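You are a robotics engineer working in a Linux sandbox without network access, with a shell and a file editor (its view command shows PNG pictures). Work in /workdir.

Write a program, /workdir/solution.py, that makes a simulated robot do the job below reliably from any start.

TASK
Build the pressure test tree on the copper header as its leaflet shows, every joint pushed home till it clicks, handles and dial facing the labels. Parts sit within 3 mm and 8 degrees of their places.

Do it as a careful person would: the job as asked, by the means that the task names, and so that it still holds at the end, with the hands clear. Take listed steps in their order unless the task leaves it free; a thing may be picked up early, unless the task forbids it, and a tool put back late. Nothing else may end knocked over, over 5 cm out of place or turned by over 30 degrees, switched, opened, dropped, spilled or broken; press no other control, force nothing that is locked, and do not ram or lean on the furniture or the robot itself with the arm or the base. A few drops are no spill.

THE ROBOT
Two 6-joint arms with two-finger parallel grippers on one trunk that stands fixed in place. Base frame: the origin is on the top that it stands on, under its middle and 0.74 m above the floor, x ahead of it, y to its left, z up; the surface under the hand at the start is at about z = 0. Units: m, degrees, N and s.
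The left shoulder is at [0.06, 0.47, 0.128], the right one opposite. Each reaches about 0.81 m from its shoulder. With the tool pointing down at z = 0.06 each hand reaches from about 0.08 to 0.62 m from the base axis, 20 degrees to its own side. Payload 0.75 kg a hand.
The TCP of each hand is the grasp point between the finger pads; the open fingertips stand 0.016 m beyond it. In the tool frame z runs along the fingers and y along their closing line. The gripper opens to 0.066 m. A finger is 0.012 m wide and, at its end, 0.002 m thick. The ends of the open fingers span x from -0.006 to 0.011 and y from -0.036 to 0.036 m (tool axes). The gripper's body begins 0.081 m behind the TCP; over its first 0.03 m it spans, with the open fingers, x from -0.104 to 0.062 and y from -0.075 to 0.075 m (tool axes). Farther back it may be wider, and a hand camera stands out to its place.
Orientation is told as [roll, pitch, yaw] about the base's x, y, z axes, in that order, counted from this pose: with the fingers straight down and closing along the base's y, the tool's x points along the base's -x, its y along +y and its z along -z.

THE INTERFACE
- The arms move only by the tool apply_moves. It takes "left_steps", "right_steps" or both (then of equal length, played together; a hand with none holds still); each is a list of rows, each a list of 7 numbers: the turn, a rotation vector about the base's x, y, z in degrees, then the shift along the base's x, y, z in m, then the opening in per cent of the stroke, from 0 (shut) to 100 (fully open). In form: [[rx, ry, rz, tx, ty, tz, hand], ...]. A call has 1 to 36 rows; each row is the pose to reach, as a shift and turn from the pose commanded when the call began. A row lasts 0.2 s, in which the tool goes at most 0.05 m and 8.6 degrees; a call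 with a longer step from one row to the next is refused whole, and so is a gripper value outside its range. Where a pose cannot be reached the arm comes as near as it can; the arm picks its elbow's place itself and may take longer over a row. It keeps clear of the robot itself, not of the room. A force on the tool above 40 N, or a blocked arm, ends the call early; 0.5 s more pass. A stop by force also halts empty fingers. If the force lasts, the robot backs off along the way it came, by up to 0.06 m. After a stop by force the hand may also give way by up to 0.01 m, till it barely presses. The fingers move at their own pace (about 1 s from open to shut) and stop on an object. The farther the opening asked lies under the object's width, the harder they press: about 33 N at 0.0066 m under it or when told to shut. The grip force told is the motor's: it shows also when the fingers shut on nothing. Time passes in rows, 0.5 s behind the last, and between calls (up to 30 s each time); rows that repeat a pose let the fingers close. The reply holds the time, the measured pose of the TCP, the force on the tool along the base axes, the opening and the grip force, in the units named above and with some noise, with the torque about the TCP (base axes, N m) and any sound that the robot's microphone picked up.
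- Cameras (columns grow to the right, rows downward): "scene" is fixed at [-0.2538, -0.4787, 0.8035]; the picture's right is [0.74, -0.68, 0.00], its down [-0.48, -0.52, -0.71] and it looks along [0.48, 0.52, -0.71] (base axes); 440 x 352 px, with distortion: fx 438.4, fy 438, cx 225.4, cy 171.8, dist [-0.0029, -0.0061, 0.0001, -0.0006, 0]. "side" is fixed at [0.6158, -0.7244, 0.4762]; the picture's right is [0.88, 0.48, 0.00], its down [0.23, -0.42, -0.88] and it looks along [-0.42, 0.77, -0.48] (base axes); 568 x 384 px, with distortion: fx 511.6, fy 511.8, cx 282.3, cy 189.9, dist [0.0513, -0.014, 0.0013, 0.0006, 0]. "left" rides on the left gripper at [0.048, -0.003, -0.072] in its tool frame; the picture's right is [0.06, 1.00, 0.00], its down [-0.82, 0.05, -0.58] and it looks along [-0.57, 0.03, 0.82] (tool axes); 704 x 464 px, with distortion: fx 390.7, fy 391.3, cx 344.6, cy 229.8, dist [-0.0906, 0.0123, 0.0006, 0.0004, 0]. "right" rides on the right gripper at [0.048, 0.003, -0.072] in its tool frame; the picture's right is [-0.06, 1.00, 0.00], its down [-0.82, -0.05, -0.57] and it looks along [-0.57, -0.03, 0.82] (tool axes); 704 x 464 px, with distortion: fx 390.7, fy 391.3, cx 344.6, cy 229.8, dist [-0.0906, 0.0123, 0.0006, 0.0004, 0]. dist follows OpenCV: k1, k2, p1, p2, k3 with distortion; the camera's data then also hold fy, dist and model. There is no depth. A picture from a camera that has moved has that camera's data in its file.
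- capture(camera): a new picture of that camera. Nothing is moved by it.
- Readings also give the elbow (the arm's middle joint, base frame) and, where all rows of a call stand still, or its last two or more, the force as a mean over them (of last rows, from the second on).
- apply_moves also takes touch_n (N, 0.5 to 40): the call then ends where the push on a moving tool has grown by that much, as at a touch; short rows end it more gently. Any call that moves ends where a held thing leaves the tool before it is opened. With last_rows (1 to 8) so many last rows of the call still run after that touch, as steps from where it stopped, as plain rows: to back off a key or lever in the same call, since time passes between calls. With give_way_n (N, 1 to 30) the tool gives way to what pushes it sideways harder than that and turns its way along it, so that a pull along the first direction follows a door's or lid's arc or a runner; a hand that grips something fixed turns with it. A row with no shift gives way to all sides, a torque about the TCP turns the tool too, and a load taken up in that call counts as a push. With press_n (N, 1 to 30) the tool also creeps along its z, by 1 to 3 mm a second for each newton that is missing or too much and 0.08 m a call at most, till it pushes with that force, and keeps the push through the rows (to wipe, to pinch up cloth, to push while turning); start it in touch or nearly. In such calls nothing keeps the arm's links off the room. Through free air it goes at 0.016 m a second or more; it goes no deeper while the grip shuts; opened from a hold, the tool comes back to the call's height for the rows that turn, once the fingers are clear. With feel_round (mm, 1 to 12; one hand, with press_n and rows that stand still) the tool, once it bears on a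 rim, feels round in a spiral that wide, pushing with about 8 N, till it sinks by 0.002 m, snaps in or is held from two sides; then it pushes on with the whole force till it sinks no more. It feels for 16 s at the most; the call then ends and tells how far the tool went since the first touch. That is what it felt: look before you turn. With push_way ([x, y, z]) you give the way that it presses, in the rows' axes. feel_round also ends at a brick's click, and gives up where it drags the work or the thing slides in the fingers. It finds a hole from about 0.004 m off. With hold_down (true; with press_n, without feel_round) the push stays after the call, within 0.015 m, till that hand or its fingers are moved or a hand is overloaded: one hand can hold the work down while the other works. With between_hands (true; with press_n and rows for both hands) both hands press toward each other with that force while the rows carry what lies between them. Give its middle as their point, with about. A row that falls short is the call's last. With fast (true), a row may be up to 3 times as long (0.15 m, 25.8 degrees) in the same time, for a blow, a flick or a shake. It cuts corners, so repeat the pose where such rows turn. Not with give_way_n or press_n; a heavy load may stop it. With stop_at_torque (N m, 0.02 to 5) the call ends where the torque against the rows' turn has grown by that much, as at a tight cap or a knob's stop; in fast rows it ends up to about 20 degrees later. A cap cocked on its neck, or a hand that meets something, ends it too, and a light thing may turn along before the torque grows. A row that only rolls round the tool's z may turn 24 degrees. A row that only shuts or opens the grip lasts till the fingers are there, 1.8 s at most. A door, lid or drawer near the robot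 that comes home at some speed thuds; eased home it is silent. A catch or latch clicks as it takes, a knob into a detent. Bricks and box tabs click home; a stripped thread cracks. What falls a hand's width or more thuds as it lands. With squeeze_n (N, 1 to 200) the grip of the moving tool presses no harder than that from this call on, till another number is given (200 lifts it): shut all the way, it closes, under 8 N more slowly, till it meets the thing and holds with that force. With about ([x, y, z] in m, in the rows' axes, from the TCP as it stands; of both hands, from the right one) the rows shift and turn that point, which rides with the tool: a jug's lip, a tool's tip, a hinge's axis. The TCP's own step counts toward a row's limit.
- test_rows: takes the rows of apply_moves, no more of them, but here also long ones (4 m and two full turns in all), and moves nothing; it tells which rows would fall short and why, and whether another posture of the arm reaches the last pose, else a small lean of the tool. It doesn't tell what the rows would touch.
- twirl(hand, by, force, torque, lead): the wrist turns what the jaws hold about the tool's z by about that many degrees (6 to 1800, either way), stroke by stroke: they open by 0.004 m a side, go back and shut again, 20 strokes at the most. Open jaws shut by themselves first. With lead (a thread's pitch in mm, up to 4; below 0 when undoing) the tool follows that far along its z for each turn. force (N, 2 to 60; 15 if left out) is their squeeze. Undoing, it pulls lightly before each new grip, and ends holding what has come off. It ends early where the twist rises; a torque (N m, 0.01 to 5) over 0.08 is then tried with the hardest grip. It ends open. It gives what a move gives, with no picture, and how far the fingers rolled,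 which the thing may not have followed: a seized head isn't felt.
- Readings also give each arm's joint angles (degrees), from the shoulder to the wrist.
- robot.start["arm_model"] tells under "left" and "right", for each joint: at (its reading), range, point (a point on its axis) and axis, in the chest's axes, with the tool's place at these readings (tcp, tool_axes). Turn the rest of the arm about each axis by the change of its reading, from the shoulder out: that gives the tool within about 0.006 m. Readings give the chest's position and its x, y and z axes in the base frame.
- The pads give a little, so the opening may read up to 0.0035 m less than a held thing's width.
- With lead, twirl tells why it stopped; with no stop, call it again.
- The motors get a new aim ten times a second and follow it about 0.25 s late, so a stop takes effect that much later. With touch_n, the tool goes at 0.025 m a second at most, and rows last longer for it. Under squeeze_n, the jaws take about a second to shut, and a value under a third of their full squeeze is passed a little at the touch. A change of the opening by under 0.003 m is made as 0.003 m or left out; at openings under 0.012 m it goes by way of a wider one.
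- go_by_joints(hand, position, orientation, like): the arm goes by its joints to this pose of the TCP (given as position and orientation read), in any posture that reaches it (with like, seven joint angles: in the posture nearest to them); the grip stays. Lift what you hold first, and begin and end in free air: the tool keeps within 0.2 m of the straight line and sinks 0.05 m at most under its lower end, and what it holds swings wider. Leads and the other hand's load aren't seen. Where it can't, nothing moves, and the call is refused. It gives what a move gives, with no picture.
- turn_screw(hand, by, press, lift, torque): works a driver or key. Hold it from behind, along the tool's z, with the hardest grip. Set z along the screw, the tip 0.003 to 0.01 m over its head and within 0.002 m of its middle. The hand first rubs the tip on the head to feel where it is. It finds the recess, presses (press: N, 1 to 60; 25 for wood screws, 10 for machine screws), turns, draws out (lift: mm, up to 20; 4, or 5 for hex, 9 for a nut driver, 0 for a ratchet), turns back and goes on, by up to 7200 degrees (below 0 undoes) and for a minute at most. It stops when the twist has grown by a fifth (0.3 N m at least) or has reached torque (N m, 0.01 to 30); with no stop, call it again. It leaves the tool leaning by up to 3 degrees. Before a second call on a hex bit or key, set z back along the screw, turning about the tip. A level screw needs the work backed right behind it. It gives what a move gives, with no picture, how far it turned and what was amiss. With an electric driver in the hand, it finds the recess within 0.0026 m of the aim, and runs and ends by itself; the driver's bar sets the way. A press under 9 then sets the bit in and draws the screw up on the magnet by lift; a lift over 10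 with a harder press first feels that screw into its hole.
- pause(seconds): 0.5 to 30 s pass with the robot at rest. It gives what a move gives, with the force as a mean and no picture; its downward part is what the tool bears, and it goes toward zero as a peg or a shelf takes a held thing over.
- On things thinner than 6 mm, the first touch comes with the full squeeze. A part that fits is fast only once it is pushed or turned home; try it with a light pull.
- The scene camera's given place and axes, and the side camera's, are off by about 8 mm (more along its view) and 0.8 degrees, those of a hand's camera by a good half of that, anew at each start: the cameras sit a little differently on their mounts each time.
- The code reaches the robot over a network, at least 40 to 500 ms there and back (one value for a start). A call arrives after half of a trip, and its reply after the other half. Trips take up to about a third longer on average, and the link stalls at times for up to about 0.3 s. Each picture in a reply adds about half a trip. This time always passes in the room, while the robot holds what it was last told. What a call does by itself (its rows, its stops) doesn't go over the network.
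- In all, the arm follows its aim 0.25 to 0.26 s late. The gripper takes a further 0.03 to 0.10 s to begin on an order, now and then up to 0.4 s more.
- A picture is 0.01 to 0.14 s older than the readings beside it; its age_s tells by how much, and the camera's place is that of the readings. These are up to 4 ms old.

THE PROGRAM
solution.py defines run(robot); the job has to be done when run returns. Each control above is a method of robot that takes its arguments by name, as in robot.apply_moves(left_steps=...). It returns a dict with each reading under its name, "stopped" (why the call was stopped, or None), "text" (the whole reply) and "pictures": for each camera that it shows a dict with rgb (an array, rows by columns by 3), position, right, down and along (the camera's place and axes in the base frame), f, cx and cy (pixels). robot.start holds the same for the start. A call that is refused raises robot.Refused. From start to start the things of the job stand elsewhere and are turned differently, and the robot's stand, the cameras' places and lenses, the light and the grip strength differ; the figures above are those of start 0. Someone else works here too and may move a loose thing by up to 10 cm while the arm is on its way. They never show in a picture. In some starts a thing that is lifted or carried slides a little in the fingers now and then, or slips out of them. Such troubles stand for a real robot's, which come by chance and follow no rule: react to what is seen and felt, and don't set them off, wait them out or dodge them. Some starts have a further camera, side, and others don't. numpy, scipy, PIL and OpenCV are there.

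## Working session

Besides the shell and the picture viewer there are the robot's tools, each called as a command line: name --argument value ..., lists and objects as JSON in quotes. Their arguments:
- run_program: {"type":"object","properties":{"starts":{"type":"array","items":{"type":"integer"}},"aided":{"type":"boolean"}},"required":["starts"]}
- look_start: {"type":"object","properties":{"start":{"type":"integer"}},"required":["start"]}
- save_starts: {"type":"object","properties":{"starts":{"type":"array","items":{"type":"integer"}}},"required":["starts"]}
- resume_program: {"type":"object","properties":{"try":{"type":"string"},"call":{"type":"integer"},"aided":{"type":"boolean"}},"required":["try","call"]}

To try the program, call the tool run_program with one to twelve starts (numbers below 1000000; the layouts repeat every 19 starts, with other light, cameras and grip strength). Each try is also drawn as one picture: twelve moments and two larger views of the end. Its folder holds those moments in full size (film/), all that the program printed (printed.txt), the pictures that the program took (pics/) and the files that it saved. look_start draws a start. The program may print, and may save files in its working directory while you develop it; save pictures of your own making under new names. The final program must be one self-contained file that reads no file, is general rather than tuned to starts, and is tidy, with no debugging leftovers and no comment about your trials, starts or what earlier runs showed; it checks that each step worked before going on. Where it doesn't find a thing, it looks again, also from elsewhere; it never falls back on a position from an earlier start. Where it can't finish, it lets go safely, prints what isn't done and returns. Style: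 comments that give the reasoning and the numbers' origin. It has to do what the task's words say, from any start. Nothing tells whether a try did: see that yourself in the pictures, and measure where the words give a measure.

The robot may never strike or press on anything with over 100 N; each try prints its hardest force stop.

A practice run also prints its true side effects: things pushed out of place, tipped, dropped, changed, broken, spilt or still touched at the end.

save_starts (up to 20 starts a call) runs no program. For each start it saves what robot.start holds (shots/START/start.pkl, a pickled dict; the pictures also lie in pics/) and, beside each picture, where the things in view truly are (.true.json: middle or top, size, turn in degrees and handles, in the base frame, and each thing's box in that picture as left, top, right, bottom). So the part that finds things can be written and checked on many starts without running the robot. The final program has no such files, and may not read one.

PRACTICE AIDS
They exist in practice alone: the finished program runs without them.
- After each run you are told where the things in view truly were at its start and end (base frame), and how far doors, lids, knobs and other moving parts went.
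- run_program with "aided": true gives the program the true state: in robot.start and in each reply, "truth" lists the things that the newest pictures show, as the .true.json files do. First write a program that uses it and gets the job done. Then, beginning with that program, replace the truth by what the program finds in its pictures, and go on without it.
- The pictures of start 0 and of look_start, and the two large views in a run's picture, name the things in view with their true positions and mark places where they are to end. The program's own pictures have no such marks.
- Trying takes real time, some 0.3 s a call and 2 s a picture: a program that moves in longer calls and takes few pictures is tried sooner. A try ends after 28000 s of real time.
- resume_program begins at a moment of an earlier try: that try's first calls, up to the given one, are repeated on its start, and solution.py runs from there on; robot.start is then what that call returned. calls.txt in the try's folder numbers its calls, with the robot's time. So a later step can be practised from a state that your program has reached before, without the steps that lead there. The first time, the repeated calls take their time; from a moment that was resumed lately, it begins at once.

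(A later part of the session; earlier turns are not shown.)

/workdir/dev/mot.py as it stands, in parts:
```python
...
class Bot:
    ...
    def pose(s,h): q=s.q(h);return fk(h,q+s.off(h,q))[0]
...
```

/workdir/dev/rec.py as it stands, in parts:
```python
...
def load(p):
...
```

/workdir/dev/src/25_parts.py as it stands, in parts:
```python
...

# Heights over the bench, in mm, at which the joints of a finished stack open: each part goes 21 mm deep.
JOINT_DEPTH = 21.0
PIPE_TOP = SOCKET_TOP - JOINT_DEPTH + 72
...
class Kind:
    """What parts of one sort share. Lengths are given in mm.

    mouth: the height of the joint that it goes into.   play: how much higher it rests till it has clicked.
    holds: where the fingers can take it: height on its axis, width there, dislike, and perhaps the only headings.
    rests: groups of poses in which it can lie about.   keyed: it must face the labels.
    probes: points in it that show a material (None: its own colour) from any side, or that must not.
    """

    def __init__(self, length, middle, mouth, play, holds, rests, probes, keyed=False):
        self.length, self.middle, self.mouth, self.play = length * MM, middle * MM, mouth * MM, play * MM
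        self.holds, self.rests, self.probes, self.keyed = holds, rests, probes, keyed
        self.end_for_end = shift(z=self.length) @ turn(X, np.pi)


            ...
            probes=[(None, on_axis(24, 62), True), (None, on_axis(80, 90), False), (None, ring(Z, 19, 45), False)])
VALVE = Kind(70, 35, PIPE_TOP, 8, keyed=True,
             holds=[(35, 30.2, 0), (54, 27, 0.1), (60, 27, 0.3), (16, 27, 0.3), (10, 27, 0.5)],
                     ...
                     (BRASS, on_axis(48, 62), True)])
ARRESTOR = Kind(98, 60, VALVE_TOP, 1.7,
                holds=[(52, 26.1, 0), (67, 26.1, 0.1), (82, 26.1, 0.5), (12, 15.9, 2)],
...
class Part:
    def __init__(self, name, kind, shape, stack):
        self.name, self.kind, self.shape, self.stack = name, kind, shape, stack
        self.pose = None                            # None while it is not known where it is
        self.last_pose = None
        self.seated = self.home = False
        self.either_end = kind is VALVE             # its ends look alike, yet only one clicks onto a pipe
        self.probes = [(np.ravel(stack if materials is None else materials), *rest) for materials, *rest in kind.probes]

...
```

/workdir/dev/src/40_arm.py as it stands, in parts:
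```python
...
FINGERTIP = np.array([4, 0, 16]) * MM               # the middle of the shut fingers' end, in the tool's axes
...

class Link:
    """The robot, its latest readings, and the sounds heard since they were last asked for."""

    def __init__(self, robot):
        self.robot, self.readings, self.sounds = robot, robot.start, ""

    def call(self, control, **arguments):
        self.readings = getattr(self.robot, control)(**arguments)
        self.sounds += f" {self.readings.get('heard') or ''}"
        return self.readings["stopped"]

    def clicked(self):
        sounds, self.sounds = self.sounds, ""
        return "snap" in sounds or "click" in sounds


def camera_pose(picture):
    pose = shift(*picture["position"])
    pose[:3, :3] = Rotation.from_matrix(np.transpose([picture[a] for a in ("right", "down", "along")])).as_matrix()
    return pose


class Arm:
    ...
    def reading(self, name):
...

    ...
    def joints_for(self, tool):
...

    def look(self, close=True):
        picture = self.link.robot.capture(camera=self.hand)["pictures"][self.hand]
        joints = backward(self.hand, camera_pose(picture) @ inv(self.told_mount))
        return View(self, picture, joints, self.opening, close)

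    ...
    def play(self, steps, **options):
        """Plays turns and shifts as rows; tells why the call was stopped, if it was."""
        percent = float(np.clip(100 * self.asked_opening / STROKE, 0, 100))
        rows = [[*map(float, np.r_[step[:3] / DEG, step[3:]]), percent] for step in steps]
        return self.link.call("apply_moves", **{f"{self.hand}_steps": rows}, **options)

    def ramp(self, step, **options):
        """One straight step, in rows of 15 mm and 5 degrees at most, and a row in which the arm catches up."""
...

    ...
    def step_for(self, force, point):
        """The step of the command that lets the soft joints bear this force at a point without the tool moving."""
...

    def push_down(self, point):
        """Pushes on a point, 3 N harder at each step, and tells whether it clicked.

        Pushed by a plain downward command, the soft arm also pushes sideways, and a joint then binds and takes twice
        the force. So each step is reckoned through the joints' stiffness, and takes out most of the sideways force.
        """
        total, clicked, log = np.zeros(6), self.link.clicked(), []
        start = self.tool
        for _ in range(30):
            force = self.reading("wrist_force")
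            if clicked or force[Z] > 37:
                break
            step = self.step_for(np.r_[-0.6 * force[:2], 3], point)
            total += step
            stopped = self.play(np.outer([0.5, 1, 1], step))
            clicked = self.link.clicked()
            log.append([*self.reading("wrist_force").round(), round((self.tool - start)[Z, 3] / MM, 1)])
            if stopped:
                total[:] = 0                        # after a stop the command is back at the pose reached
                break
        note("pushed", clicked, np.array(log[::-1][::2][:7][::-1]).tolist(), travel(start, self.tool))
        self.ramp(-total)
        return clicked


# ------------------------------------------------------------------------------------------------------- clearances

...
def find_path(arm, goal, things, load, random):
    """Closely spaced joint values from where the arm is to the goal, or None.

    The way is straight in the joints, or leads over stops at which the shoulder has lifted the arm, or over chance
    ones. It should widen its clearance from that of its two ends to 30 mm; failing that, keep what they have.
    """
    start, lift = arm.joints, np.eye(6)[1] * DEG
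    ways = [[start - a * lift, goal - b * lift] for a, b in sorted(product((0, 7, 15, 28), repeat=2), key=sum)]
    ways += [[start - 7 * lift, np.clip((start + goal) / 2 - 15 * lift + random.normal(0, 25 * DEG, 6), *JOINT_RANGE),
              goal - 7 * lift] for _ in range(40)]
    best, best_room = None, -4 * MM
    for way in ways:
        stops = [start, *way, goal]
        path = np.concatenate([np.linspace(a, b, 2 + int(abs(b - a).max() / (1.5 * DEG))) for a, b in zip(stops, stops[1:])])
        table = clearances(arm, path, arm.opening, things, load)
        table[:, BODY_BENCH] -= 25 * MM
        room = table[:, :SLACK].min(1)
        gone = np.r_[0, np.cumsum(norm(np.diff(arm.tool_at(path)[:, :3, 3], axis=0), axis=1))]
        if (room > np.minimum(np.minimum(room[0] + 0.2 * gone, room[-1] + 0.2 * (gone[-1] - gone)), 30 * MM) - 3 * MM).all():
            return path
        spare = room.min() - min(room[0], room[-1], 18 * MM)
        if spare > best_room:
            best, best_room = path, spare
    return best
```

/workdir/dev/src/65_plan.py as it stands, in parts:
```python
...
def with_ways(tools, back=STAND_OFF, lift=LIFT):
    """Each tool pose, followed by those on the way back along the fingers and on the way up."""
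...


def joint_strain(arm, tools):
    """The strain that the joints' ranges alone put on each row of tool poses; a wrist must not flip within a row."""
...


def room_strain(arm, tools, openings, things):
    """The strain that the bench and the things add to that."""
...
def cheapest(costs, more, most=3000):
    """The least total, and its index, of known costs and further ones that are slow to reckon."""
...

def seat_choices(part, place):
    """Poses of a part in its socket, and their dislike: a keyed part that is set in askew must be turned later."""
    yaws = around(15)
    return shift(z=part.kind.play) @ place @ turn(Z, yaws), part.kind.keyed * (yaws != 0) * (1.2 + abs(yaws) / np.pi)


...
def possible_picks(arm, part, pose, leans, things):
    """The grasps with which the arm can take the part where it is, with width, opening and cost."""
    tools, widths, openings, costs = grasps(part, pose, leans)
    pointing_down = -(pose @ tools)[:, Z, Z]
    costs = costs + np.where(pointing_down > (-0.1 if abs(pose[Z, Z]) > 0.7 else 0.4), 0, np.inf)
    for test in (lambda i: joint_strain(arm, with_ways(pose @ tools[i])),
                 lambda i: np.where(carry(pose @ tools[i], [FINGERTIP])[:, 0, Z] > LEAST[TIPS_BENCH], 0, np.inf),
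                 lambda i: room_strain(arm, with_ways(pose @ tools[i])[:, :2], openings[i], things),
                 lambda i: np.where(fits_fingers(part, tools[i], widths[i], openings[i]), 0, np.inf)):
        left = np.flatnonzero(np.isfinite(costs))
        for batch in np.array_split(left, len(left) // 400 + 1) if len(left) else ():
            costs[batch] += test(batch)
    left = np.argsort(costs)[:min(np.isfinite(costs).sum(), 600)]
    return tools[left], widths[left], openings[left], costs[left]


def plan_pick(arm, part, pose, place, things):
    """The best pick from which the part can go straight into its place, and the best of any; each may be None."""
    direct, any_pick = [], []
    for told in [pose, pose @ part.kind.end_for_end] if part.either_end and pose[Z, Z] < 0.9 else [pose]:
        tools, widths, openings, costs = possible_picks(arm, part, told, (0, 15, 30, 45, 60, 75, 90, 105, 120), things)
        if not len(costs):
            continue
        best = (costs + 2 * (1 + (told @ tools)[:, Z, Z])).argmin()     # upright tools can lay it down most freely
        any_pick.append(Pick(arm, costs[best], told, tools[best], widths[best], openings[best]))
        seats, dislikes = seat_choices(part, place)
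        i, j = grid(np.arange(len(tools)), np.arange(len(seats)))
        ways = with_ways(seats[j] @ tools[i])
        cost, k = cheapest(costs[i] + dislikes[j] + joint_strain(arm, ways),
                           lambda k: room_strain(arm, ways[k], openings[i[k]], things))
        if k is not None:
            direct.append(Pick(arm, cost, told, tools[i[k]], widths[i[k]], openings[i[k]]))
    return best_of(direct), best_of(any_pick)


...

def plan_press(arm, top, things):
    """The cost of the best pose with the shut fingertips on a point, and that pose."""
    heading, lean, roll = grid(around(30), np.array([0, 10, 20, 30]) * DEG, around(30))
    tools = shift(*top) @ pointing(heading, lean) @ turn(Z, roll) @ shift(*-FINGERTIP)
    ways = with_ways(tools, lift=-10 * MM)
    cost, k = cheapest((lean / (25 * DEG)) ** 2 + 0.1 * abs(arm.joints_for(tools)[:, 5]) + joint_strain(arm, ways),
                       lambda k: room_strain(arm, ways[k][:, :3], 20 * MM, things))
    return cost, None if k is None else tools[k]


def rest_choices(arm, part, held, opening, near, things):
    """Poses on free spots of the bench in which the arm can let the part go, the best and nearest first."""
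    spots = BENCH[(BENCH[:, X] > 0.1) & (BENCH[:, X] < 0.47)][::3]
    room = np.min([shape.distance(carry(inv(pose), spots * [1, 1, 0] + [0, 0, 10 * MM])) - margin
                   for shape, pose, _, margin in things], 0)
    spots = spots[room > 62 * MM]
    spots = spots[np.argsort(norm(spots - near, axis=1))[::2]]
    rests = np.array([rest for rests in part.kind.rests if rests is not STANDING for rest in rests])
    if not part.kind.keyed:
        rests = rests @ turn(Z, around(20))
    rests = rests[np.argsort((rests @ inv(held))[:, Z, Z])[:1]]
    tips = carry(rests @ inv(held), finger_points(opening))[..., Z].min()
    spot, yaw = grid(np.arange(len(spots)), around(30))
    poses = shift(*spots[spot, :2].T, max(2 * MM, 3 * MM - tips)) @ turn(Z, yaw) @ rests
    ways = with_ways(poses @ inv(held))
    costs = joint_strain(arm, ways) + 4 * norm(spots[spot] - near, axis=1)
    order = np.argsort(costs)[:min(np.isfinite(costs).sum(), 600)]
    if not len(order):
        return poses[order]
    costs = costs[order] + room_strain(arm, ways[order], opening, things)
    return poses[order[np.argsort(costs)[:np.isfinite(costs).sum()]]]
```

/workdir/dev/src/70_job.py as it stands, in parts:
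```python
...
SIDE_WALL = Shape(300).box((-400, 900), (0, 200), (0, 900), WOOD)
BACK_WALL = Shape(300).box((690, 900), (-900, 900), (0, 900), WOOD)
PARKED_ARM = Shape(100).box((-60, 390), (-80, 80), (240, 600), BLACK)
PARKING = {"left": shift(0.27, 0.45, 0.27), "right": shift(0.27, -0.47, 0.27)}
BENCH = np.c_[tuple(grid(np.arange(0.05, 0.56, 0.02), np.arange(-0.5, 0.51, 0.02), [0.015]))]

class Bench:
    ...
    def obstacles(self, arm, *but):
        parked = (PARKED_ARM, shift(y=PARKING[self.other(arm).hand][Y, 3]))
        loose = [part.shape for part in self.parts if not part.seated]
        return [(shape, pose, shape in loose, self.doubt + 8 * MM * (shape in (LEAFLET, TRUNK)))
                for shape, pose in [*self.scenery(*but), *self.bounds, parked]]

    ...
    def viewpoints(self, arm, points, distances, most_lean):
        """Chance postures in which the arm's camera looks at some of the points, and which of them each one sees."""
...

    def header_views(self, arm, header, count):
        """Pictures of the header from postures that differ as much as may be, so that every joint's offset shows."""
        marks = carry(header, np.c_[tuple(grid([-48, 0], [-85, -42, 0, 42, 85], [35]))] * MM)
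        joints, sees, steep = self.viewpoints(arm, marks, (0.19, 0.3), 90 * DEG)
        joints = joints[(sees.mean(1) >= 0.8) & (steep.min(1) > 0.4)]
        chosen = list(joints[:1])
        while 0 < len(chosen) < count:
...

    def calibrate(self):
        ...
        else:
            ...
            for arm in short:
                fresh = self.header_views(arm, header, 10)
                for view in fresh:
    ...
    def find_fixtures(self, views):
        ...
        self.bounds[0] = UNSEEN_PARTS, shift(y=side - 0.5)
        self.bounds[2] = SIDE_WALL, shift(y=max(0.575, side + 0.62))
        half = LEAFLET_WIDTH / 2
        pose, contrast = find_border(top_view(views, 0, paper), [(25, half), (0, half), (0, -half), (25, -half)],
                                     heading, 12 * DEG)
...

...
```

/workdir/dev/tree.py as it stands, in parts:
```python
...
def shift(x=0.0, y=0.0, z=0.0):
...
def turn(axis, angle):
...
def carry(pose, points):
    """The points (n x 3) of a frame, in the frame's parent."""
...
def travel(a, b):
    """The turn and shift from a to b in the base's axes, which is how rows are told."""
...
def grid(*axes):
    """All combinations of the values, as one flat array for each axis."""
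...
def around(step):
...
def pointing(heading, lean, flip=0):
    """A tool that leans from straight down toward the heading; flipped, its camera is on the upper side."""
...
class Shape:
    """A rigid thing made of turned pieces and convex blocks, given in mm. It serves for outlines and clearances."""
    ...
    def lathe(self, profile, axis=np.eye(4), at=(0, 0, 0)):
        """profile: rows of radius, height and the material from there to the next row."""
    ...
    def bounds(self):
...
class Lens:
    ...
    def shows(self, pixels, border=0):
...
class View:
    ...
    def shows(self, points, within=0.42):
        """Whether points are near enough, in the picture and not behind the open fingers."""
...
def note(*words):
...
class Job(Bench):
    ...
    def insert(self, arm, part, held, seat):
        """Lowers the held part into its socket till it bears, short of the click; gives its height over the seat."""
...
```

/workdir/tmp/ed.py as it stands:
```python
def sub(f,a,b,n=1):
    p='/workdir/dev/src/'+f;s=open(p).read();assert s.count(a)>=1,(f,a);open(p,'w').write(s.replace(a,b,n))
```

```bash
cd /workdir; wc runs/022_start20/printed.txt; cut -c1-230 runs/022_start20/printed.txt | sed -n 1,260p
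```

```text
  316  3263 17551 runs/022_start20/printed.txt
== bring red pipe: call 85 t=200 cpu=34
pick red pipe right True 0.15 [0.0 0.0 58.2] 45.00 [45.2 11.8 122.3 72.6 32.7 -103.5]
   truth ([0.29, -0.092, 0.036], -90.0, 0) seated False home False
== bring red pipe: call 86 t=231 cpu=35
pick red pipe right True 0.15 [0.0 0.0 58.2] 45.00 [45.2 11.8 122.3 72.6 32.7 -103.5]
sight blue pipe [-0.2 0.3 -0.0 -1.1 -0.3 0.1] 0.99 74 0.95
sight white pipe [0.2 0.1 0.0 -0.7 -0.1 -0.4] 0.92 74 0.88
sight red pipe [0.2 0.9 -0.0 -1.4 -0.8 -0.1] 0.97 88 0.95
sight blue pipe [-0.1 -0.1 0.0 -0.4 0.3 0.2] 0.96 69 0.95
sight white pipe [0.1 0.0 -0.0 -0.2 -0.4 -0.0] 0.95 51 0.88
sight red pipe [0.2 0.4 -0.0 -0.2 -0.3 0.5] 0.90 84 0.95
at grasp [0.0 -0.1 0.2 -0.6 0.5 0.4] [-0.4 -1.9 0.5]
grip 14.50 15.90
in hand [-0.5 -0.6 0.6 -0.5 1.0 0.0] 0.79
in hand [0.2 -1.9 -0.1 -2.4 0.0 2.7] 0.85
support [0.0 0.0 0.0 0.0 0.0 0.0] 0.00 0
over rim [-0.4 0.1 0.1 0.4 0.3 21.9] [1.5 3.3 0.2]
   lower 13.30 [0.1 0.0 0.1 -0.5 0.3 11.0] [2.1 7.3 0.9]
   lower 7.46 [0.3 0.1 -0.3 -0.4 0.2 9.2] [2.2 4.7 2.0]
   lower 5.67 [0.3 0.0 -0.3 -0.6 -0.1 5.0] [1.9 5.6 1.8]
   lower 1.47 [0.3 -0.0 0.2 -0.8 -0.1 5.0] [-0.6 0.3 -1.3]
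   lower 1.46 [0.2 -0.0 0.2 -0.8 -0.1 4.9] [-0.8 -1.3 0.3]
   lower 1.36 [0.2 -0.1 -0.1 -0.8 -0.1 3.9] [-0.9 -1.5 0.5]
   lower 0.37 [-0.3 0.0 0.1 -0.8 0.1 -0.8] [-1.3 -3.4 1.2]
sight red pipe [0.0 0.0 -0.0 0.7 -0.1 -1.0] 0.96 84 0.95
socket 0.71 -0.07 -0.09 -15.01
   truth ([0.3, 0.185, 0.085], -109.0, 0) seated True home False
== press red pipe: call 121 t=283 cpu=37
sight red pipe [0.3 -0.8 -0.0 -1.0 -0.5 -0.0] 0.96 45 0.89
socket -0.33 -0.56 -0.12 -15.04
over top [-0.0 0.0 0.1 -0.2 -0.0 1.9] [0.7 0.0 3.9]
   ! call 134 None heard snap
pushed True [[0.0, 0.0, 14.0, -0.2], [0.0, -0.0, 20.0, -1.2]] [-0.2 -0.5 -0.1 -0.3 0.4 -1.2]
   truth ([0.3, 0.185, 0.083], -109.0, 0) seated True home True
== bring blue pipe: call 138 t=315 cpu=37
pick blue pipe left True 0.15 [0.0 -0.0 58.2] 45.00 [84.2 33.5 86.7 -57.1 38.2 80.4]
sight blue pipe [0.6 -0.6 0.0 0.2 -0.5 -1.4] 0.98 87 0.94
sight blue pipe [0.0 -0.0 0.0 0.6 -0.3 -0.2] 0.98 84 0.94
at grasp [0.1 0.0 -0.1 -0.4 0.1 0.3] [-0.5 3.2 0.9]
grip 14.30 15.90
in hand [0.4 -2.5 -0.4 -3.2 0.0 1.7] 0.83
in hand [0.0 0.1 -0.0 -0.4 0.0 -0.0] 0.85
support [0.0 0.0 0.0 0.0 0.0 0.0] 0.00 0
over rim [-0.0 0.4 0.3 -0.4 0.6 22.0] [-0.9 0.7 1.3]
   lower 13.30 [-0.3 -0.1 0.3 0.8 -0.1 14.4] [-0.1 -1.3 0.7]
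   lower 10.94 [-0.5 -0.1 0.3 0.8 -0.2 10.9] [-0.2 -0.3 1.9]
   lower 7.36 [0.0 -0.2 0.1 0.5 -0.6 8.1] [0.9 -1.2 0.8]
   lower 4.62 [0.1 -0.2 -0.2 0.4 -0.9 5.7] [0.8 -1.0 1.0]
   lower 2.16 [-0.2 -0.2 -0.1 0.7 -0.4 3.2] [0.8 -3.6 1.9]
   lower -0.33 [-0.2 0.1 -0.1 0.2 -0.5 -0.1] [1.3 -3.5 2.3]
sight blue pipe [0.2 0.0 -0.2 0.2 -0.7 -1.8] 0.99 88 0.97
socket 0.23 -0.71 -0.19 44.80
   truth ([0.3, 0.1, 0.085], -49.0, 0) seated True home False
== press blue pipe: call 174 t=372 cpu=39
sight blue pipe [0.1 -0.6 -0.1 -0.6 -0.1 -0.8] 1.00 26 0.92
socket -0.41 -0.85 -0.98 44.67
over top [-0.0 -0.2 -0.5 -0.4 -0.8 2.4] [-0.7 -0.3 5.6]
   ! call 189 None heard snap
pushed True [[-1.0, 1.0, 8.0, -0.1], [2.0, -1.0, 18.0, -0.2], [0.0, 0.0, 26.0, -0.1], [1.0, -0.0, 33.0, -1.0]] [-0.2 0.4 0.6 0.3 0.9 -1.0]
   truth ([0.3, 0.1, 0.083], -48.0, 0) seated True home True
== bring white pipe: call 193 t=405 cpu=39
pick white pipe right True 0.15 [-0.0 0.0 58.2] 45.00 [36.7 44.3 65.6 39.0 94.3 -121.5]
sight white pipe [-0.0 -0.1 -0.0 -0.3 1.4 0.5] 0.80 89 0.62
sight white pipe [-0.6 0.1 0.0 -1.4 0.1 0.1] 0.81 85 0.62
at grasp [-0.0 -0.0 -0.0 0.4 -1.2 0.5] [3.8 2.4 -0.8]
grip 14.10 15.90
in hand [0.2 0.4 -0.2 -1.4 -0.1 -0.7] 0.45
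in hand [-0.4 1.0 0.3 2.0 0.8 -1.7] 0.60
support [-0.0 -0.0 0.0 0.2 0.1 0.0] 0.87 188
over rim [0.1 0.4 -0.1 0.7 -0.7 22.1] [-1.0 -2.7 0.2]
   lower 13.30 [0.6 0.1 -0.2 1.8 0.2 19.9] [2.1 0.6 7.2]
   ! call 220 stopped in row 3 (right hand): it sank and bears again, or is held from two sides; the commanded pose is now the measured one heard None
felt [3.2 0.7 -0.7 -1.3 -3.5 5.1] [0.6 0.2 0.4]
   lower 1.72 [0.3 0.1 -0.1 -2.1 -1.0 5.1] [-3.9 -3.9 0.1]
   lower 1.57 [-0.4 0.2 -0.1 -1.8 -0.2 0.7] [-5.1 -5.4 -0.4]
   lower -2.79 [-0.5 0.2 0.1 -1.8 0.1 -0.5] [-3.4 -6.9 2.4]
sight white pipe [-0.1 0.1 0.0 0.1 0.1 -0.6] 0.77 84 0.63
socket 0.10 0.14 0.66 -15.00
   truth ([0.3, 0.015, 0.085], -105.0, 0) seated True home False
== press white pipe: call 228 t=469 cpu=41
sight white pipe [0.4 -0.6 0.0 -0.7 -0.5 -0.2] 1.00 40 0.80
socket -0.64 -0.39 0.47 -14.98
over top [0.1 0.0 0.1 -0.5 0.4 0.6] [2.4 -5.3 0.4]
   ! call 249 None heard snap
pushed True [[2.0, -4.0, 3.0, -0.2], [1.0, -0.0, 5.0, -0.0], [2.0, -1.0, 13.0, -0.2], [-2.0, 1.0, 19.0, 0.2], [-0.0, 2.0, 24.0, -0.2], [2.0, -4.0, 34.0, -1.1]] [-1.0 0.1 -0.3 -1.2 -2.5 -1.1]
   truth ([0.3, 0.015, 0.083], -105.0, 0) seated True home True
== bring red valve: call 252 t=514 cpu=41
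pick red valve left True 1.30 [-0.1 11.0 13.0] 90.00 [78.4 24.7 97.6 -15.9 48.4 137.6]
sight arrestor [-0.4 -0.3 -0.2 -0.3 0.1 -1.9] 0.97 162 0.91
sight red valve [0.3 -0.0 -0.1 0.4 -0.3 -1.2] 0.80 292 0.93
sight red valve [0.1 0.1 0.2 0.2 0.1 0.1] 0.80 273 0.90
at grasp [-0.2 0.2 0.1 0.4 -0.3 1.4] [-0.3 1.7 0.2]
grip 26.40 27.00
in hand [-0.4 0.1 -1.7 1.0 0.0 1.0] 0.60
in hand [-0.3 -0.2 0.5 0.9 0.5 -0.6] 0.54
in hand [-0.8 -0.6 0.1 -0.6 0.1 0.9] 0.52
support [-0.0 -0.0 0.0 -0.2 -0.0 -0.2] 0.73 15
over rim [0.1 0.0 -0.0 -0.5 -0.3 15.9] [-0.3 0.9 0.4]
   lower 7.00 [-1.3 -0.3 -0.1 -0.2 -0.3 14.5] [-2.8 1.3 12.0]
   ! call 282 stopped in row 3 (left hand): it sank and bears again, or is held from two sides; the commanded pose is now the measured one heard None
felt [-0.8 -1.0 -0.3 -0.4 -3.7 6.3] [-1.2 0.9 0.6]
   lower 3.04 [-0.8 -0.5 -0.3 -0.4 -3.6 6.3] [1.3 -4.1 4.0]
sight red valve [0.5 -0.4 -1.6 -1.2 -1.2 -1.7] 0.73 284 0.81
socket -1.18 -1.23 12.84 -1.65
   truth ([0.293, 0.185, 0.146], -92.0, 0) seated True home False
== press red valve: call 288 t=582 cpu=45
sight red valve [0.2 -0.3 -0.7 0.1 0.5 -0.6] 0.72 223 0.63
socket -1.12 -0.77 12.26 -2.37
over top [-0.0 -0.1 -0.1 0.5 -0.2 1.0] [-0.6 -0.6 0.2]
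   ! call 310 None heard snap
pushed True [[0.0, 0.0, 1.0, -3.7], [-1.0, -1.0, 1.0, -9.5], [1.0, 0.0, 6.0, -12.9], [1.0, -2.0, 12.0, -17.1], [1.0, 0.0, 15.0, -18.0], [0.0, -1.0, 17.0, -24.2]] [1.7 2.1 0.2 -1.4 0.9 -24.2]
   truth ([0.293, 0.185, 0.132], -92.0, 1) seated True home True
== bring blue valve: call 313 t=626 cpu=46
pick blue valve left True 0.66 [-5.0 3.3 58.7] 75.00 [40.3 30.0 89.4 9.4 51.8 131.1]
sight blue valve [-0.2 -0.2 0.5 0.7 -0.1 -0.7] 0.98 197 0.92
sight blue valve [0.3 -0.2 -0.2 -0.3 -0.1 -0.2] 0.98 173 0.91
at grasp [0.5 0.4 -0.0 -2.3 0.8 -1.7] [-1.3 1.5 0.1]
grip 25.10 27.00
in hand [0.5 -0.2 -0.5 1.6 0.2 -0.8] 0.76
in hand [0.0 -0.1 -0.1 -0.1 -0.1 0.2] 0.75
in hand [-0.0 0.1 0.0 0.1 0.0 -0.1] 0.69
support [0.0 0.0 -0.0 0.0 0.0 0.0] 0.00 0
over rim [-0.4 0.3 -0.1 -0.7 -0.2 14.8] [1.0 -1.0 -0.2]
   lower 7.00 [-0.1 0.2 -0.2 -0.5 -1.1 7.5] [0.0 -1.6 1.0]
   lower 4.01 [-0.3 -0.5 -0.5 -0.7 -1.4 6.4] [-0.9 -0.9 2.2]
   lower 2.94 [-0.4 -0.4 -0.4 -0.3 -1.4 5.9] [-0.8 -0.1 4.5]
sight blue valve [0.1 -1.3 -0.4 -1.0 -1.7 -2.3] 0.92 164 0.82
socket -0.95 -1.68 11.64 -0.42
   truth ([0.291, 0.101, 0.146], -91.0, 4) seated True home False
== press blue valve: call 349 t=690 cpu=48
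sight blue valve [-0.4 -1.7 -1.0 -1.0 0.1 -1.5] 0.71 226 0.43
socket -1.90 -1.57 10.15 -1.36
over top [0.3 0.4 -0.2 -0.0 -0.3 2.6] [2.3 -3.3 2.3]
   ! call 369 None heard snap
pushed True [[1.0, -2.0, 0.0, -0.6], [0.0, 0.0, -0.0, -3.3], [-1.0, 2.0, -0.0, -8.7], [0.0, -0.0, 7.0, -10.4], [1.0, -2.0, 15.0, -15.5], [1.0, -2.0, 16.0, -17.4], [0.0, -2.0, 20.0, -23.7]] [0.7 0.6 0.4 2.4 -1.1 -23.7]
   truth ([0.293, 0.1, 0.132], -91.0, 2) seated True home True
== bring white valve: call 372 t=730 cpu=49
pick white valve left True 1.83 [-1.7 5.8 58.7] 75.00 [3.9 -1.7 137.9 19.5 44.9 82.6]
sight white valve [-0.2 0.3 0.4 0.5 -1.0 -1.0] 0.90 101 0.93
sight white valve [0.4 0.0 -0.3 0.2 0.2 -0.9] 0.93 118 0.93
at grasp [0.3 0.0 -0.0 -0.1 0.0 -0.1] [0.0 -0.1 1.1]
grip 25.50 27.00
in hand [-0.2 -0.6 1.0 1.6 1.5 -0.3] 0.76
in hand [0.4 0.3 -0.2 0.0 -0.2 -0.1] 0.62
support [0.0 0.0 0.0 0.0 0.0 0.0] 0.00 0
over rim [-0.1 -0.1 0.2 0.1 0.8 15.2] [0.3 0.4 0.0]
   lower 7.00 [-0.6 -0.3 -0.0 -0.7 -0.4 10.1] [0.2 -0.2 2.0]
   lower 7.00 [-0.1 -0.2 -0.3 -0.8 -1.2 5.2] [-0.4 -0.9 1.1]
   lower 1.76 [-0.1 -0.1 -0.1 -0.8 -0.9 3.4] [0.4 -2.6 0.2]
   lower -0.14 [-0.0 0.1 -0.1 -0.7 -0.8 -0.3] [0.7 -2.1 1.2]
   lower -3.83 [-0.2 0.0 -0.3 -0.7 -0.6 -3.5] [-0.5 -2.8 1.0]
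   lower -7.01 [0.0 0.2 -0.2 -0.8 -0.6 -8.6] [1.6 -2.2 2.4]
reversed
in hand [-1.0 -4.8 -1.9 2.2 0.5 -0.4] 0.65
laid [170.0 160.0 17.0] [0.2 -0.1 -0.1 -0.5 0.6 -0.8] [1.0 0.4 -0.3]
   truth ([0.167, 0.172, 0.017], -90.0, 90) seated False home False
== search white valve: call 418 t=820 cpu=53
   truth ([0.167, 0.172, 0.017], -90.0, 90) seated False home False
== bring white valve: call 429 t=850 cpu=54
pick white valve left True 3.06 [-2.9 -10.6 57.0] 90.00 [66.8 9.0 121.4 -2.4 51.4 -115.1]
sight white valve [-0.1 -0.7 -0.2 -1.6 -0.3 0.3] 0.75 279 0.66
sight white valve [0.0 -0.1 -0.0 0.2 0.3 0.5] 0.81 273 0.66
at grasp [0.0 0.2 -0.2 -1.8 0.7 -0.7] [-0.8 0.4 1.2]
grip 25.50 27.00
in hand [-0.5 -0.2 -1.6 -0.9 2.4 -0.3] 0.62
in hand [0.7 0.4 0.1 0.1 -0.1 0.2] 0.72
support [0.0 -0.0 0.0 -0.6 0.0 -0.3] 0.95 48
over rim [-0.2 0.2 0.1 -1.1 0.3 16.1] [0.2 -0.2 -0.1]
   lower 7.00 [-0.3 -0.5 -0.7 -0.8 -2.0 9.3] [0.1 -1.1 1.8]
   lower 7.00 [-0.7 -0.1 -0.8 -0.9 -1.7 7.8] [1.1 -2.5 1.4]
   lower 4.40 [-0.8 -0.1 -0.4 -1.8 -1.3 5.5] [-0.1 -2.3 2.8]
   lower 2.10 [-0.4 -0.2 -0.3 -1.7 -1.6 4.7] [0.9 -1.6 4.8]
sight white valve [-2.3 -0.5 -1.2 0.1 -0.1 -1.9] 0.84 264 0.90
socket 0.13 -0.05 10.89 -91.26
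   truth ([0.298, 0.024, 0.146], 179.0, 5) seated True home False
== twist white valve: call 463 t=916 cpu=56
twist white valve left 0.45 91.26 [2.4 0.6 38.5] 10.00
sight white valve [-1.0 -2.1 0.7 -1.4 -0.5 -1.2] 0.71 231 0.71
socket -1.38 -0.54 6.78 -90.55
sight white valve [-1.7 -0.7 -0.2 -0.1 0.1 3.7] 0.77 257 0.84
socket -1.50 -0.47 10.50 -90.73
at grasp [0.3 0.1 -0.4 -0.4 0.6 -3.5] [-0.7 1.4 -0.6]
grip 27.50 30.20
twisted [1.3 -0.3 0.3 -3.3 -2.0 -0.1] [-3.0 6.0 1.8]
sight white valve [0.6 -0.3 1.9 1.7 -2.8 -1.0] 0.51 223 0.78
socket 0.19 -3.30 9.50 1.96
   truth ([0.291, 0.013, 0.146], -88.0, 5) seated True home False
== press white valve: call 482 t=955 cpu=60
sight white valve [1.9 -1.1 0.8 -1.3 -1.0 3.8] 0.49 225 0.68
socket -1.06 -4.31 13.33 2.67
over top [-0.4 -0.3 0.2 0.4 -0.1 3.5] [0.4 0.0 1.2]
pushed False [[0.0, 0.0, 0.0, -7.9], [-0.0, 2.0, 3.0, -14.6], [1.0, -2.0, 13.0, -15.1], [1.0, 1.0, 17.0, -18.1], [-1.0, -0.0, 27.0, -18.2], [-0.0, 2.0, 30.0, -18.5], [0.0, -1.0, 39.0, -18.7]] [2.3 1.8 -0.1 0.2 3.5 -18.7]
   truth ([0.292, 0.015, 0.141], -89.0, 3) seated True home False
== twist white valve: call 510 t=1000 cpu=60
twist white valve left 0.18 -2.67 [-4.0 1.1 52.9] 60.00
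sight white valve [0.2 -1.2 -1.8 -0.3 -0.3 -4.3] 0.84 245 0.85
socket -0.26 -0.35 3.73 0.87
sight white valve [0.1 -0.8 0.1 -0.0 0.0 0.6] 0.80 219 0.83
socket -0.27 -0.30 4.37 0.91
at grasp [-0.1 0.1 -0.2 1.4 -0.1 0.6] [-0.5 1.9 -0.6]
grip 27.50 27.00
twisted [0.6 -0.5 -0.5 0.6 -1.1 -1.2] [-2.7 2.6 6.1]
sight white valve [-1.4 0.2 -0.6 0.0 0.2 1.4] 0.84 244 0.85
socket -0.22 -0.11 5.77 -0.56
   truth ([0.293, 0.016, 0.14], -91.0, 2) seated True home False
== press white valve: call 530 t=1035 cpu=64
sight white valve [-0.3 -0.4 -1.6 -0.7 -1.2 0.8] 0.66 194 0.54
socket -0.94 -1.32 6.55 -2.12
over top [-0.0 0.1 -0.1 -0.5 0.4 2.8] [1.8 -4.5 1.6]
pushed False [[1.0, -2.0, 0.0, -0.8], [-2.0, 2.0, -1.0, -7.3], [-0.0, -0.0, 6.0, -11.9], [-0.0, -0.0, 13.0, -12.9], [-1.0, -1.0, 18.0, -13.0], [-0.0, -1.0, 28.0, -13.5], [1.0, -3.0, 38.0, -15.5]] [0.7 0.7 0.4 1.3 0.2 -15.5]
   truth ([0.293, 0.016, 0.138], -91.0, 2) seated True home False
== press white valve: call 555 t=1079 cpu=64
sight white valve [-0.4 0.7 -0.1 -0.6 0.1 -1.5] 0.63 177 0.53
socket -1.56 -1.27 5.02 -2.25
over top [-0.2 -0.1 -0.0 -0.7 0.6 1.5] [1.6 -3.8 1.2]
   ! call 577 None heard snap
pushed True [[2.0, -4.0, 2.0, -0.3], [-1.0, 1.0, -1.0, -1.2], [-0.0, 1.0, 5.0, -7.2], [1.0, -4.0, 10.0, -9.9], [1.0, -1.0, 19.0, -12.6], [-0.0, 1.0, 24.0, -12.7], [2.0, -4.0, 29.0, -17.9]] [0.5 0.8 0.2 1.8 -1.8 -17.9]
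   truth ([0.293, 0.016, 0.132], -91.0, 2) seated True home True
== bring arrestor: call 580 t=1117 cpu=64
pick arrestor left True 0.60 [-11.0 0.3 55.0] 90.00 [80.9 19.5 105.6 -2.5 57.1 25.2]
sight arrestor [-0.1 -0.1 0.1 0.2 -1.4 -1.5] 0.98 192 0.92
sight arrestor [-0.1 -0.1 -0.1 0.3 -0.2 0.1] 0.99 199 0.91
at grasp [0.1 0.0 0.1 0.2 -0.2 0.1] [0.3 -0.5 1.9]
grip 24.60 26.10
in hand [0.0 -0.5 -0.3 -1.1 0.5 -0.9] 0.87
in hand [0.0 -0.1 -0.1 0.2 -0.0 -0.1] 0.75
support [0.0 0.0 0.0 0.0 0.0 0.0] 0.00 0
over rim [-0.5 0.3 0.1 -0.1 -0.5 21.8] [0.3 -1.0 0.2]
   lower 13.30 [-0.0 -0.0 -0.2 -0.6 -0.6 12.2] [-0.1 0.0 0.5]
   lower 8.74 [-0.2 -0.1 -0.1 -0.8 -0.2 10.2] [-0.2 -0.5 1.0]
   lower 6.66 [0.1 -0.0 -0.0 -0.6 -0.4 6.4] [0.3 -0.1 0.5]
   lower 2.91 [0.2 0.0 -0.2 -0.3 -1.0 3.4] [0.0 -1.5 0.5]
   lower -0.06 [-0.0 -0.1 -0.2 -0.1 -0.1 0.4] [-1.0 -2.2 1.1]
   lower -3.11 [-0.0 -0.2 -0.2 -0.1 -0.1 -2.2] [-1.6 -0.3 3.5]
sight arrestor [-0.1 -0.6 0.1 0.2 -0.2 -0.4] 0.88 181 0.69
socket 0.21 -0.18 -0.88 15.06
   truth ([0.299, 0.186, 0.196], -147.0, 1) seated True home False
== press arrestor: call 616 t=1176 cpu=65
sight arrestor [0.1 -0.8 -0.5 -0.8 -0.1 -3.5] 0.82 66 0.38
socket -0.63 -0.30 -4.39 14.55
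over top [-0.5 -0.4 0.1 0.2 0.6 4.5] [-0.8 2.1 10.5]
   ! call 631 None heard snap
pushed True [[0.0, 1.0, 16.0, -0.1], [1.0, -2.0, 23.0, -1.1]] [0.3 0.2 0.5 2.4 3.2 -1.1]
   truth ([0.3, 0.187, 0.195], -147.0, 1) seated True home True
== bring gauge: call 634 t=1210 cpu=65
pick gauge right True 2.07 [11.0 -0.0 69.0] 90.00 [40.7 7.0 123.5 -1.2 50.8 54.9]
sight gauge [-0.0 -0.5 0.0 -0.7 -0.5 -0.7] 0.73 120 0.88
sight gauge [0.2 0.3 0.5 0.0 -0.5 -0.2] 0.65 137 0.90
   truth ([0.281, -0.265, 0.011], 80.0, 90) seated False home False
== bring gauge: call 647 t=1231 cpu=66
pick gauge right True 2.15 [11.0 -0.0 69.0] 90.00 [40.7 6.8 123.9 -1.2 50.2 54.4]
sight gauge [-0.3 -0.8 -0.1 0.5 -0.0 -0.6] 0.75 119 0.89
sight gauge [-0.1 -0.3 0.3 -0.3 -0.4 -0.9] 0.69 131 0.90
at grasp [0.3 -0.1 0.7 -0.2 0.9 1.1] [0.0 0.0 8.3]
grip 51.30 51.00
in hand [-3.9 1.3 0.9 0.8 1.5 -1.7] 0.71
in hand [-0.3 1.0 -0.8 0.3 -0.9 -1.5] 0.68
in hand [0.2 -0.7 0.8 -0.1 1.0 1.0] 0.76
support [0.0 0.0 -0.0 0.0 0.0 0.0] 0.00 0
over rim [-0.1 -0.1 -0.0 -1.8 -0.8 20.3] [2.0 2.0 -0.4]
```

```bash
cd /workdir; cat tmp/all1.sh tmp/t5.py; ls runs; cut -c1-230 runs/022_start20/printed.txt | sed -n 260,320p; python - <<'E'
import sys;sys.path.insert(0,'dev')
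from rec import load
import glob,collections
c=collections.Counter()
for d in sorted(glob.glob('runs/01[89]*')+glob.glob('runs/02*')):
    try:
        for n,k,r in load(d):
            if r.get('heard'): c[str(r['heard'])]+=1
            if r.get('stopped'): c[str(r['stopped'])[:110]]+=1
    except Exception as e: print(d,e)
print(c)
E
```

```text
cd /workdir; export OMP_NUM_THREADS=1 OPENBLAS_NUM_THREADS=1
(python $1 016_start0 016_start8 017_start2{0,1,2,3,4} > tmp/o1.txt 2>&1 & python $1 017_start{25,26,28,29,30,31,33} > tmp/o2.txt 2>&1; wait); cat tmp/o1.txt tmp/o2.txt
import sys; sys.path.insert(0,'/workdir/dev');sys.path.insert(0,'/workdir/tmp')
from devrun import *
for run in sys.argv[1:]:
    job,views,truth=offline(run);t=time.process_time()
    job.find_fixtures(views);job.find_parts(views,job.parts);job.centre_block()
    print(run,'cpu',round(time.process_time()-t),((job.fixtures['block'][1]-job.header)[:2,3]*1000).round(),[p.name for p in job.parts if p.pose is None or norm(p.middle()-truth[p.name]['centre'])>.03]);out=[]
    pickle.dump((job.fixtures,job.bounds,[p.pose for p in job.parts]),open(f'/workdir/runs/{run}/found.pkl','wb'))
    for p in job.parts:
        t=time.process_time();d,a=job.plan(p,p.pose);k=d or a
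        s=f'{p.name[0]}{p.name.split()[-1][0]} '+('NONE' if not k else f'{"" if d else "RELAY "}{k.arm.hand[0]} {k.cost:.1f} l{np.arccos(-k.grasp[2,2])/DEG:.0f}')
        top=carry(job.place(p),[[0,0,p.kind.length]])[0];s+=f' p{min(plan_press(a,top,job.obstacles(a,p))[0] for a in job.arms):.1f}'
        out.append(s+f' {time.process_time()-t:.0f}s');p.pose=job.place(p);p.seated=p.home=True
    print('   ','; '.join(out))
002_start18
003_start1
004_start1
005_start0
005_start1
006_start0
006_start1
006_start2
006_start5
007_start12
007_start3
007_start7
007_start8
008_start0
009_start0
010_start0
011_start0
012_start0
013_start0
014_start0
015_start0
016_start0
016_start8
017_start20
017_start21
017_start22
017_start23
017_start24
017_start25
017_start26
017_start28
017_start29
017_start30
017_start31
017_start33
018_start0
019_start0
020_start0
021_start0
022_start20
over rim [-0.1 -0.1 -0.0 -1.8 -0.8 20.3] [2.0 2.0 -0.4]
   lower 13.30 [0.1 -0.0 0.1 -0.8 -1.0 16.2] [-1.0 -1.8 -0.3]
   lower 13.30 [0.1 0.2 -0.0 -0.4 -0.7 14.1] [-2.1 -1.5 0.0]
   lower 10.67 [0.4 0.5 -0.0 0.2 -0.2 14.0] [-3.1 -5.3 2.3]
   lower 10.63 [-0.2 0.1 0.1 0.6 -0.2 8.3] [-0.9 -1.3 0.1]
   lower 4.84 [-0.2 -0.0 -0.1 0.4 0.4 3.7] [0.4 -0.3 0.7]
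   lower 0.13 [-0.0 -0.4 -0.0 -0.2 -0.3 -0.2] [0.0 -1.1 -0.1]
sight gauge [0.3 -0.1 -0.4 1.4 0.8 -3.2] 0.71 137 0.87
socket 1.41 0.79 -1.77 -45.44
   truth ([0.299, 0.101, 0.193], -137.0, 1) seated True home False
== twist gauge: call 686 t=1291 cpu=66
twist gauge right 0.23 45.44 [0.0 0.0 72.2] 45.00
sight gauge [-0.3 -0.3 -3.0 -1.6 -0.7 -1.1] 0.76 128 0.76
socket -1.58 -0.70 0.57 -48.47
sight gauge [-0.1 -0.1 0.3 -0.7 -0.2 0.1] 0.72 124 0.77
socket -2.26 -0.90 0.71 -48.14
at grasp [0.0 0.2 0.1 -1.3 0.0 -0.5] [-0.8 -3.7 -0.1]
grip 21.30 22.00
twisted [0.3 0.7 -0.1 1.1 0.1 0.6] [-1.6 -1.0 -1.0]
sight gauge [-0.0 -0.1 -1.1 -0.1 -0.6 -2.2] 0.84 111 0.79
socket -0.09 -0.64 -0.51 -1.08
   truth ([0.299, 0.101, 0.193], -91.0, 0) seated True home False
== press gauge: call 704 t=1324 cpu=67
sight gauge [-0.0 -1.0 0.5 -1.1 0.1 -0.9] 0.93 139 0.85
socket -1.14 -0.59 -1.38 -0.58
over top [-0.1 0.1 -0.1 -0.5 -0.3 1.4] [1.9 -4.2 1.8]
   ! call 722 None heard snap
pushed True [[0.0, -3.0, 8.0, -0.4], [-0.0, 2.0, 10.0, -0.3], [-0.0, 0.0, 16.0, -0.6], [0.0, 1.0, 23.0, -1.4]] [-1.0 0.0 0.2 1.1 -2.0 -1.4]
   truth ([0.3, 0.1, 0.192], -91.0, 0) seated True home True
== bring nipple: call 725 t=1363 cpu=67
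pick nipple right True 0.64 [-9.8 0.9 43.7] 75.00 [50.6 48.6 53.3 7.9 71.2 133.9]
sight nipple [0.1 -0.1 -0.6 -0.1 -0.0 -0.5] 0.76 130 0.92
sight nipple [-0.1 -0.0 0.2 -0.0 -0.0 -1.1] 0.80 148 0.89
at grasp [0.1 0.2 0.2 -0.5 -0.0 0.1] [-2.6 -3.2 0.3]
grip 23.80 24.00
in hand [-0.3 0.3 -0.6 -0.6 0.2 -1.5] 0.65
in hand [-1.2 0.2 -0.4 -0.1 0.0 -0.2] 0.53
in hand [0.3 0.7 0.1 0.3 -0.0 -0.8] 0.50
support [0.0 0.0 -0.0 0.0 0.0 0.0] 0.00 0
over rim [-0.0 0.2 -0.2 -0.1 0.4 22.1] [0.2 0.1 1.1]
   lower 13.30 [0.0 -0.3 0.4 -0.4 0.7 16.0] [-0.4 1.3 3.5]
   lower 13.30 [0.0 -0.1 0.1 -0.3 0.3 10.4] [0.0 0.7 0.2]
   lower 6.88 [0.1 0.0 0.0 -0.3 -0.2 6.9] [-0.2 1.3 0.9]
   lower 3.39 [-0.1 -0.1 0.1 -0.2 0.4 3.3] [0.1 0.0 1.1]
   lower -0.19 [0.1 -0.1 0.2 -0.4 -0.1 0.0] [-0.5 0.2 0.4]
sight nipple [-0.6 0.0 0.9 -0.1 0.5 -2.9] 0.63 120 0.76
socket -0.08 0.46 -1.17 30.89
   truth ([0.3, 0.016, 0.181], 114.0, 1) seated True home False
== press nipple: call 762 t=1426 cpu=69
sight nipple [0.1 -0.3 -0.8 -0.1 -0.2 -1.8] 0.75 73 0.75
socket -0.20 0.25 -2.92 30.10
over top [-0.1 -0.3 0.1 1.0 1.5 2.3] [1.6 -4.1 3.1]
   ! call 779 None heard snap
pushed True [[2.0, -2.0, 7.0, 0.0], [1.0, -2.0, 13.0, -0.2], [-0.0, -1.0, 18.0, -1.1]] [-0.5 -0.3 0.3 2.2 -0.5 -1.1]
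   truth ([0.3, 0.016, 0.18], 114.0, 1) seated True home True
== end: call 783 t=1468 cpu=69
home [True, True, True, True, True, True, True, True, True]
Counter({'snap': 13, 'stopped in row 3 (left hand): the force on the tool passed its limit at 40 N (the readings are from after the ': 3, 'stopped in row 3 (left hand): it sank and bears again, or is held from two sides; the commanded pose is now th': 2, 'stopped in row 3 (right hand): it sank and bears again, or is held from two sides; the commanded pose is now t': 2, 'stopped in row 5 (left hand): the held thing left the tool; the commanded pose is now the measured one': 2, 'stopped in row 2 (left hand): the force on the tool passed its limit at 44 N (the readings are from after the ': 1})
```

```bash
cd /workdir; cp -r dev/src tmp/src_ctx4; cat > tmp/e1.py <<'E'
import sys;sys.path.insert(0,'/workdir/tmp')
from ed import sub
# parts
sub('25_parts.py','each part goes 21 mm deep.\nJOINT_DEPTH = 21.0','each part goes 21.5 mm deep.\nJOINT_DEPTH = 21.5')
sub('25_parts.py','PIPE_TOP, 8, keyed','PIPE_TOP, 13, keyed')
sub('25_parts.py','VALVE_TOP, 1.7','VALVE_TOP, 1.2',3)
sub('25_parts.py',"        self.last_pose = None\n","        self.last_pose = None\n        self.missed = []                            # tool poses in which taking or pressing it has failed\n")
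# arm
s=open('/workdir/dev/src/40_arm.py').read()
a=s.index('    def push_down');b=s.index('# ------------------------------------------------------------------------------------------------------- clearances')
s=s[:a]+'''    def push_down(self, spot, axis, extra):
        """Pushes down with a spot of the tool, 3 N harder at each step, and tells whether something clicked.

        Pushed by a plain downward command, the soft arm also pushes sideways, and a joint then binds and takes twice
        the force. So each step is reckoned through the joints' stiffness, and steers the spot onto the joint's axis.
        Calls end at a reading of 40 N, friction included; from just under that, a last step adds the extra force.
        """
        total, log = np.zeros(6), []
        start = self.tool
        for _ in range(40):
            force, point = self.reading("wrist_force"), carry(self.tool, [spot])[0]
            last = force[Z] > 35
            step = self.step_for(np.r_[-0.35 * force[:2], 3 + last * extra], point)
            step[3:5] += np.clip(0.4 * (axis - point)[:2], -1.5 * MM, 1.5 * MM)
            stopped = self.play(np.outer([1, 1, 1] if last else [0.5, 1, 1], step))
            total = 0 * total if stopped else total + step      # after a stop the command is at the pose reached
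            log.append([*self.reading("wrist_force").round(), *((carry(self.tool, [spot])[0] - axis) / MM).round(1)])
            if stopped or last or self.link.clicked:
                break
        note("pushed", self.link.clicked, " ".join("(%.0f %.0f %.0f|%.1f %.1f %.1f)" % tuple(row) for row in log[::-1][::2][:6][::-1]))
        self.ramp(-total)
        return self.link.clicked


'''+s[b:]
a=s.index('class Link');b=s.index('def camera_pose')
s=s[:a]+'''class Link:
    """The robot, its latest readings, and whether the joint at hand has been heard to click."""

    def __init__(self, robot):
        self.robot, self.readings, self.clicked = robot, robot.start, False

    def call(self, control, **arguments):
        reply = getattr(self.robot, control)(**arguments)
        self.clicked |= any(sound in str(reply.get("heard")) for sound in ("snap", "click"))
        if control != "capture":
            self.readings = reply
        return reply


'''+s[b:]
s=s.replace('self.link.robot.capture(camera=self.hand)["pictures"]','self.link.call("capture", camera=self.hand)["pictures"]')
s=s.replace('**{f"{self.hand}_steps": rows}, **options)','**{f"{self.hand}_steps": rows}, **options)["stopped"]')
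s=s.replace('''    ways += [[start - 7 * lift, np.clip((start + goal) / 2 - 15 * lift + random.normal(0, 25 * DEG, 6), *JOINT_RANGE),
              goal - 7 * lift] for _ in range(40)]
''','''    for spread in np.linspace(15, 50, 150) * DEG:
        middle = (start + goal) / 2 - random.uniform(10, 40) * lift + random.normal(0, spread, 6) * [0.5, 0.5, 1, 1, 1, 1]
        ways.append([start - random.uniform(4, 16) * lift, np.clip(middle, *JOINT_RANGE), goal - random.uniform(4, 16) * lift])
''')
open('/workdir/dev/src/40_arm.py','w').write(s)
# plan
sub('65_plan.py','def seat_choices','''def shun(part, tools):
    """An added cost for tool poses like those that have failed, so that something else gets tried."""
    steps = [travel(tool, tools) / np.repeat([30 * DEG, 15 * MM], 3) for tool in part.missed]
    return sum(1.5 * np.exp(-(step ** 2).sum(1)) for step in steps)


def seat_choices''')
sub('65_plan.py',"costs = costs + np.where(pointing_down >","costs = costs + shun(part, pose @ tools) + np.where(pointing_down >")
sub('65_plan.py',"(0, 15, 30, 45, 60, 75, 90, 105, 120), things)","range(0, 181, 15), things)")
s=open('/workdir/dev/src/65_plan.py').read()
a=s.index('def plan_press');b=s.index('def rest_choices')
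s=s[:a]+'''def plan_press(arm, part, top, things):
    """The cost of the best pose with the shut fingertips on a point, and that pose."""
    heading, lean, roll = grid(around(30), np.array([0, 8, 16, 24, 32]) * DEG, around(30))
    tools = shift(*top) @ pointing(heading, lean) @ turn(Z, roll) @ shift(*-FINGERTIP)
    ways = with_ways(tools)
    ways[:, 1] = shift(z=-part.kind.play - part.kind.hollow) @ tools
    costs = (lean / (25 * DEG)) ** 2 + 0.1 * abs(arm.joints_for(tools)[:, 5]) + shun(part, tools) + joint_strain(arm, ways)
    cost, k = cheapest(costs, lambda k: room_strain(arm, ways[k][:, [0, 2]], 20 * MM, things))
    return cost, None if k is None else tools[k]


'''+s[b:]
open('/workdir/dev/src/65_plan.py','w').write(s)
sub('25_parts.py','''    probes: points in it that show a material (None: its own colour) from any side, or that must not.
    """

    def __init__(self, length, middle, mouth, play, holds, rests, probes, keyed=False):
''','''    probes: points in it that show a material (None: its own colour) from any side, or that must not.
    hollow: how deep the shut fingertips sink into its upper end.
    """

    def __init__(self, length, middle, mouth, play, holds, rests, probes, keyed=False, hollow=0):
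        self.hollow = hollow * MM
''')
sub('25_parts.py','PIPE_TOP, 13, keyed=True,','PIPE_TOP, 13, keyed=True, hollow=10,')
# job
sub('70_job.py','''    def header_views(self, arm, header, count):
        """Pictures of the header from postures that differ as much as may be, so that every joint's offset shows."""
        marks = carry(header, np.c_[tuple(grid([-48, 0], [-85, -42, 0, 42, 85], [35]))] * MM)
        joints, sees, steep = self.viewpoints(arm, marks, (0.19, 0.3), 90 * DEG)
''','''    def look_around(self, arm, points, count):
        """Pictures of the points from postures that differ as much as may be."""
        joints, sees, steep = self.viewpoints(arm, points, (0.19, 0.3), 90 * DEG)
''')
sub('70_job.py',"fresh = self.header_views(arm, header, 10)","fresh = self.look_around(arm, carry(header, HEADER_MARKS), 10)")
sub('70_job.py',"BENCH = np.c_","HEADER_MARKS = np.c_[tuple(grid([-48, 0], [-85, -42, 0, 42, 85], [35]))] * MM\nBENCH = np.c_")
sub('70_job.py',"PARKED_ARM =","""# To the right lies the next job. Its round trim plate is nearest; this is the room that it takes, from the header.
NEXT_JOB = Shape(20).lathe([(0, 0, STEEL), (87, 0, STEEL), (87, 34, STEEL), (0, 34)], at=(-15, -480, 0)).box(
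    (105, 155), (-545, -430), (0, 38), STEEL)
PARKED_ARM =""")
sub('70_job.py',"        self.bounds[2] = SIDE_WALL, shift(y=max(0.575, side + 0.62))\n","        self.bounds[2] = SIDE_WALL, shift(y=max(0.575, side + 0.62))\n        self.bounds.append((NEXT_JOB, self.header))\n")
sub('70_job.py',"loose = [part.shape for part in self.parts if not part.seated]","loose = [NEXT_JOB, *(part.shape for part in self.parts if not part.seated)]")
E
python tmp/e1.py; python - <<'E'
import sys;sys.path.insert(0,'/workdir/dev')
from rec import load
L=load('/workdir/runs/022_start20')
for n,k,r in L[1:12]:
    if n=='capture': print(r.keys(), r['text'][:300]);break
E
```

```text
dict_keys(['stopped', 'text', 'taken', 'truth', 'pictures']) taken
```

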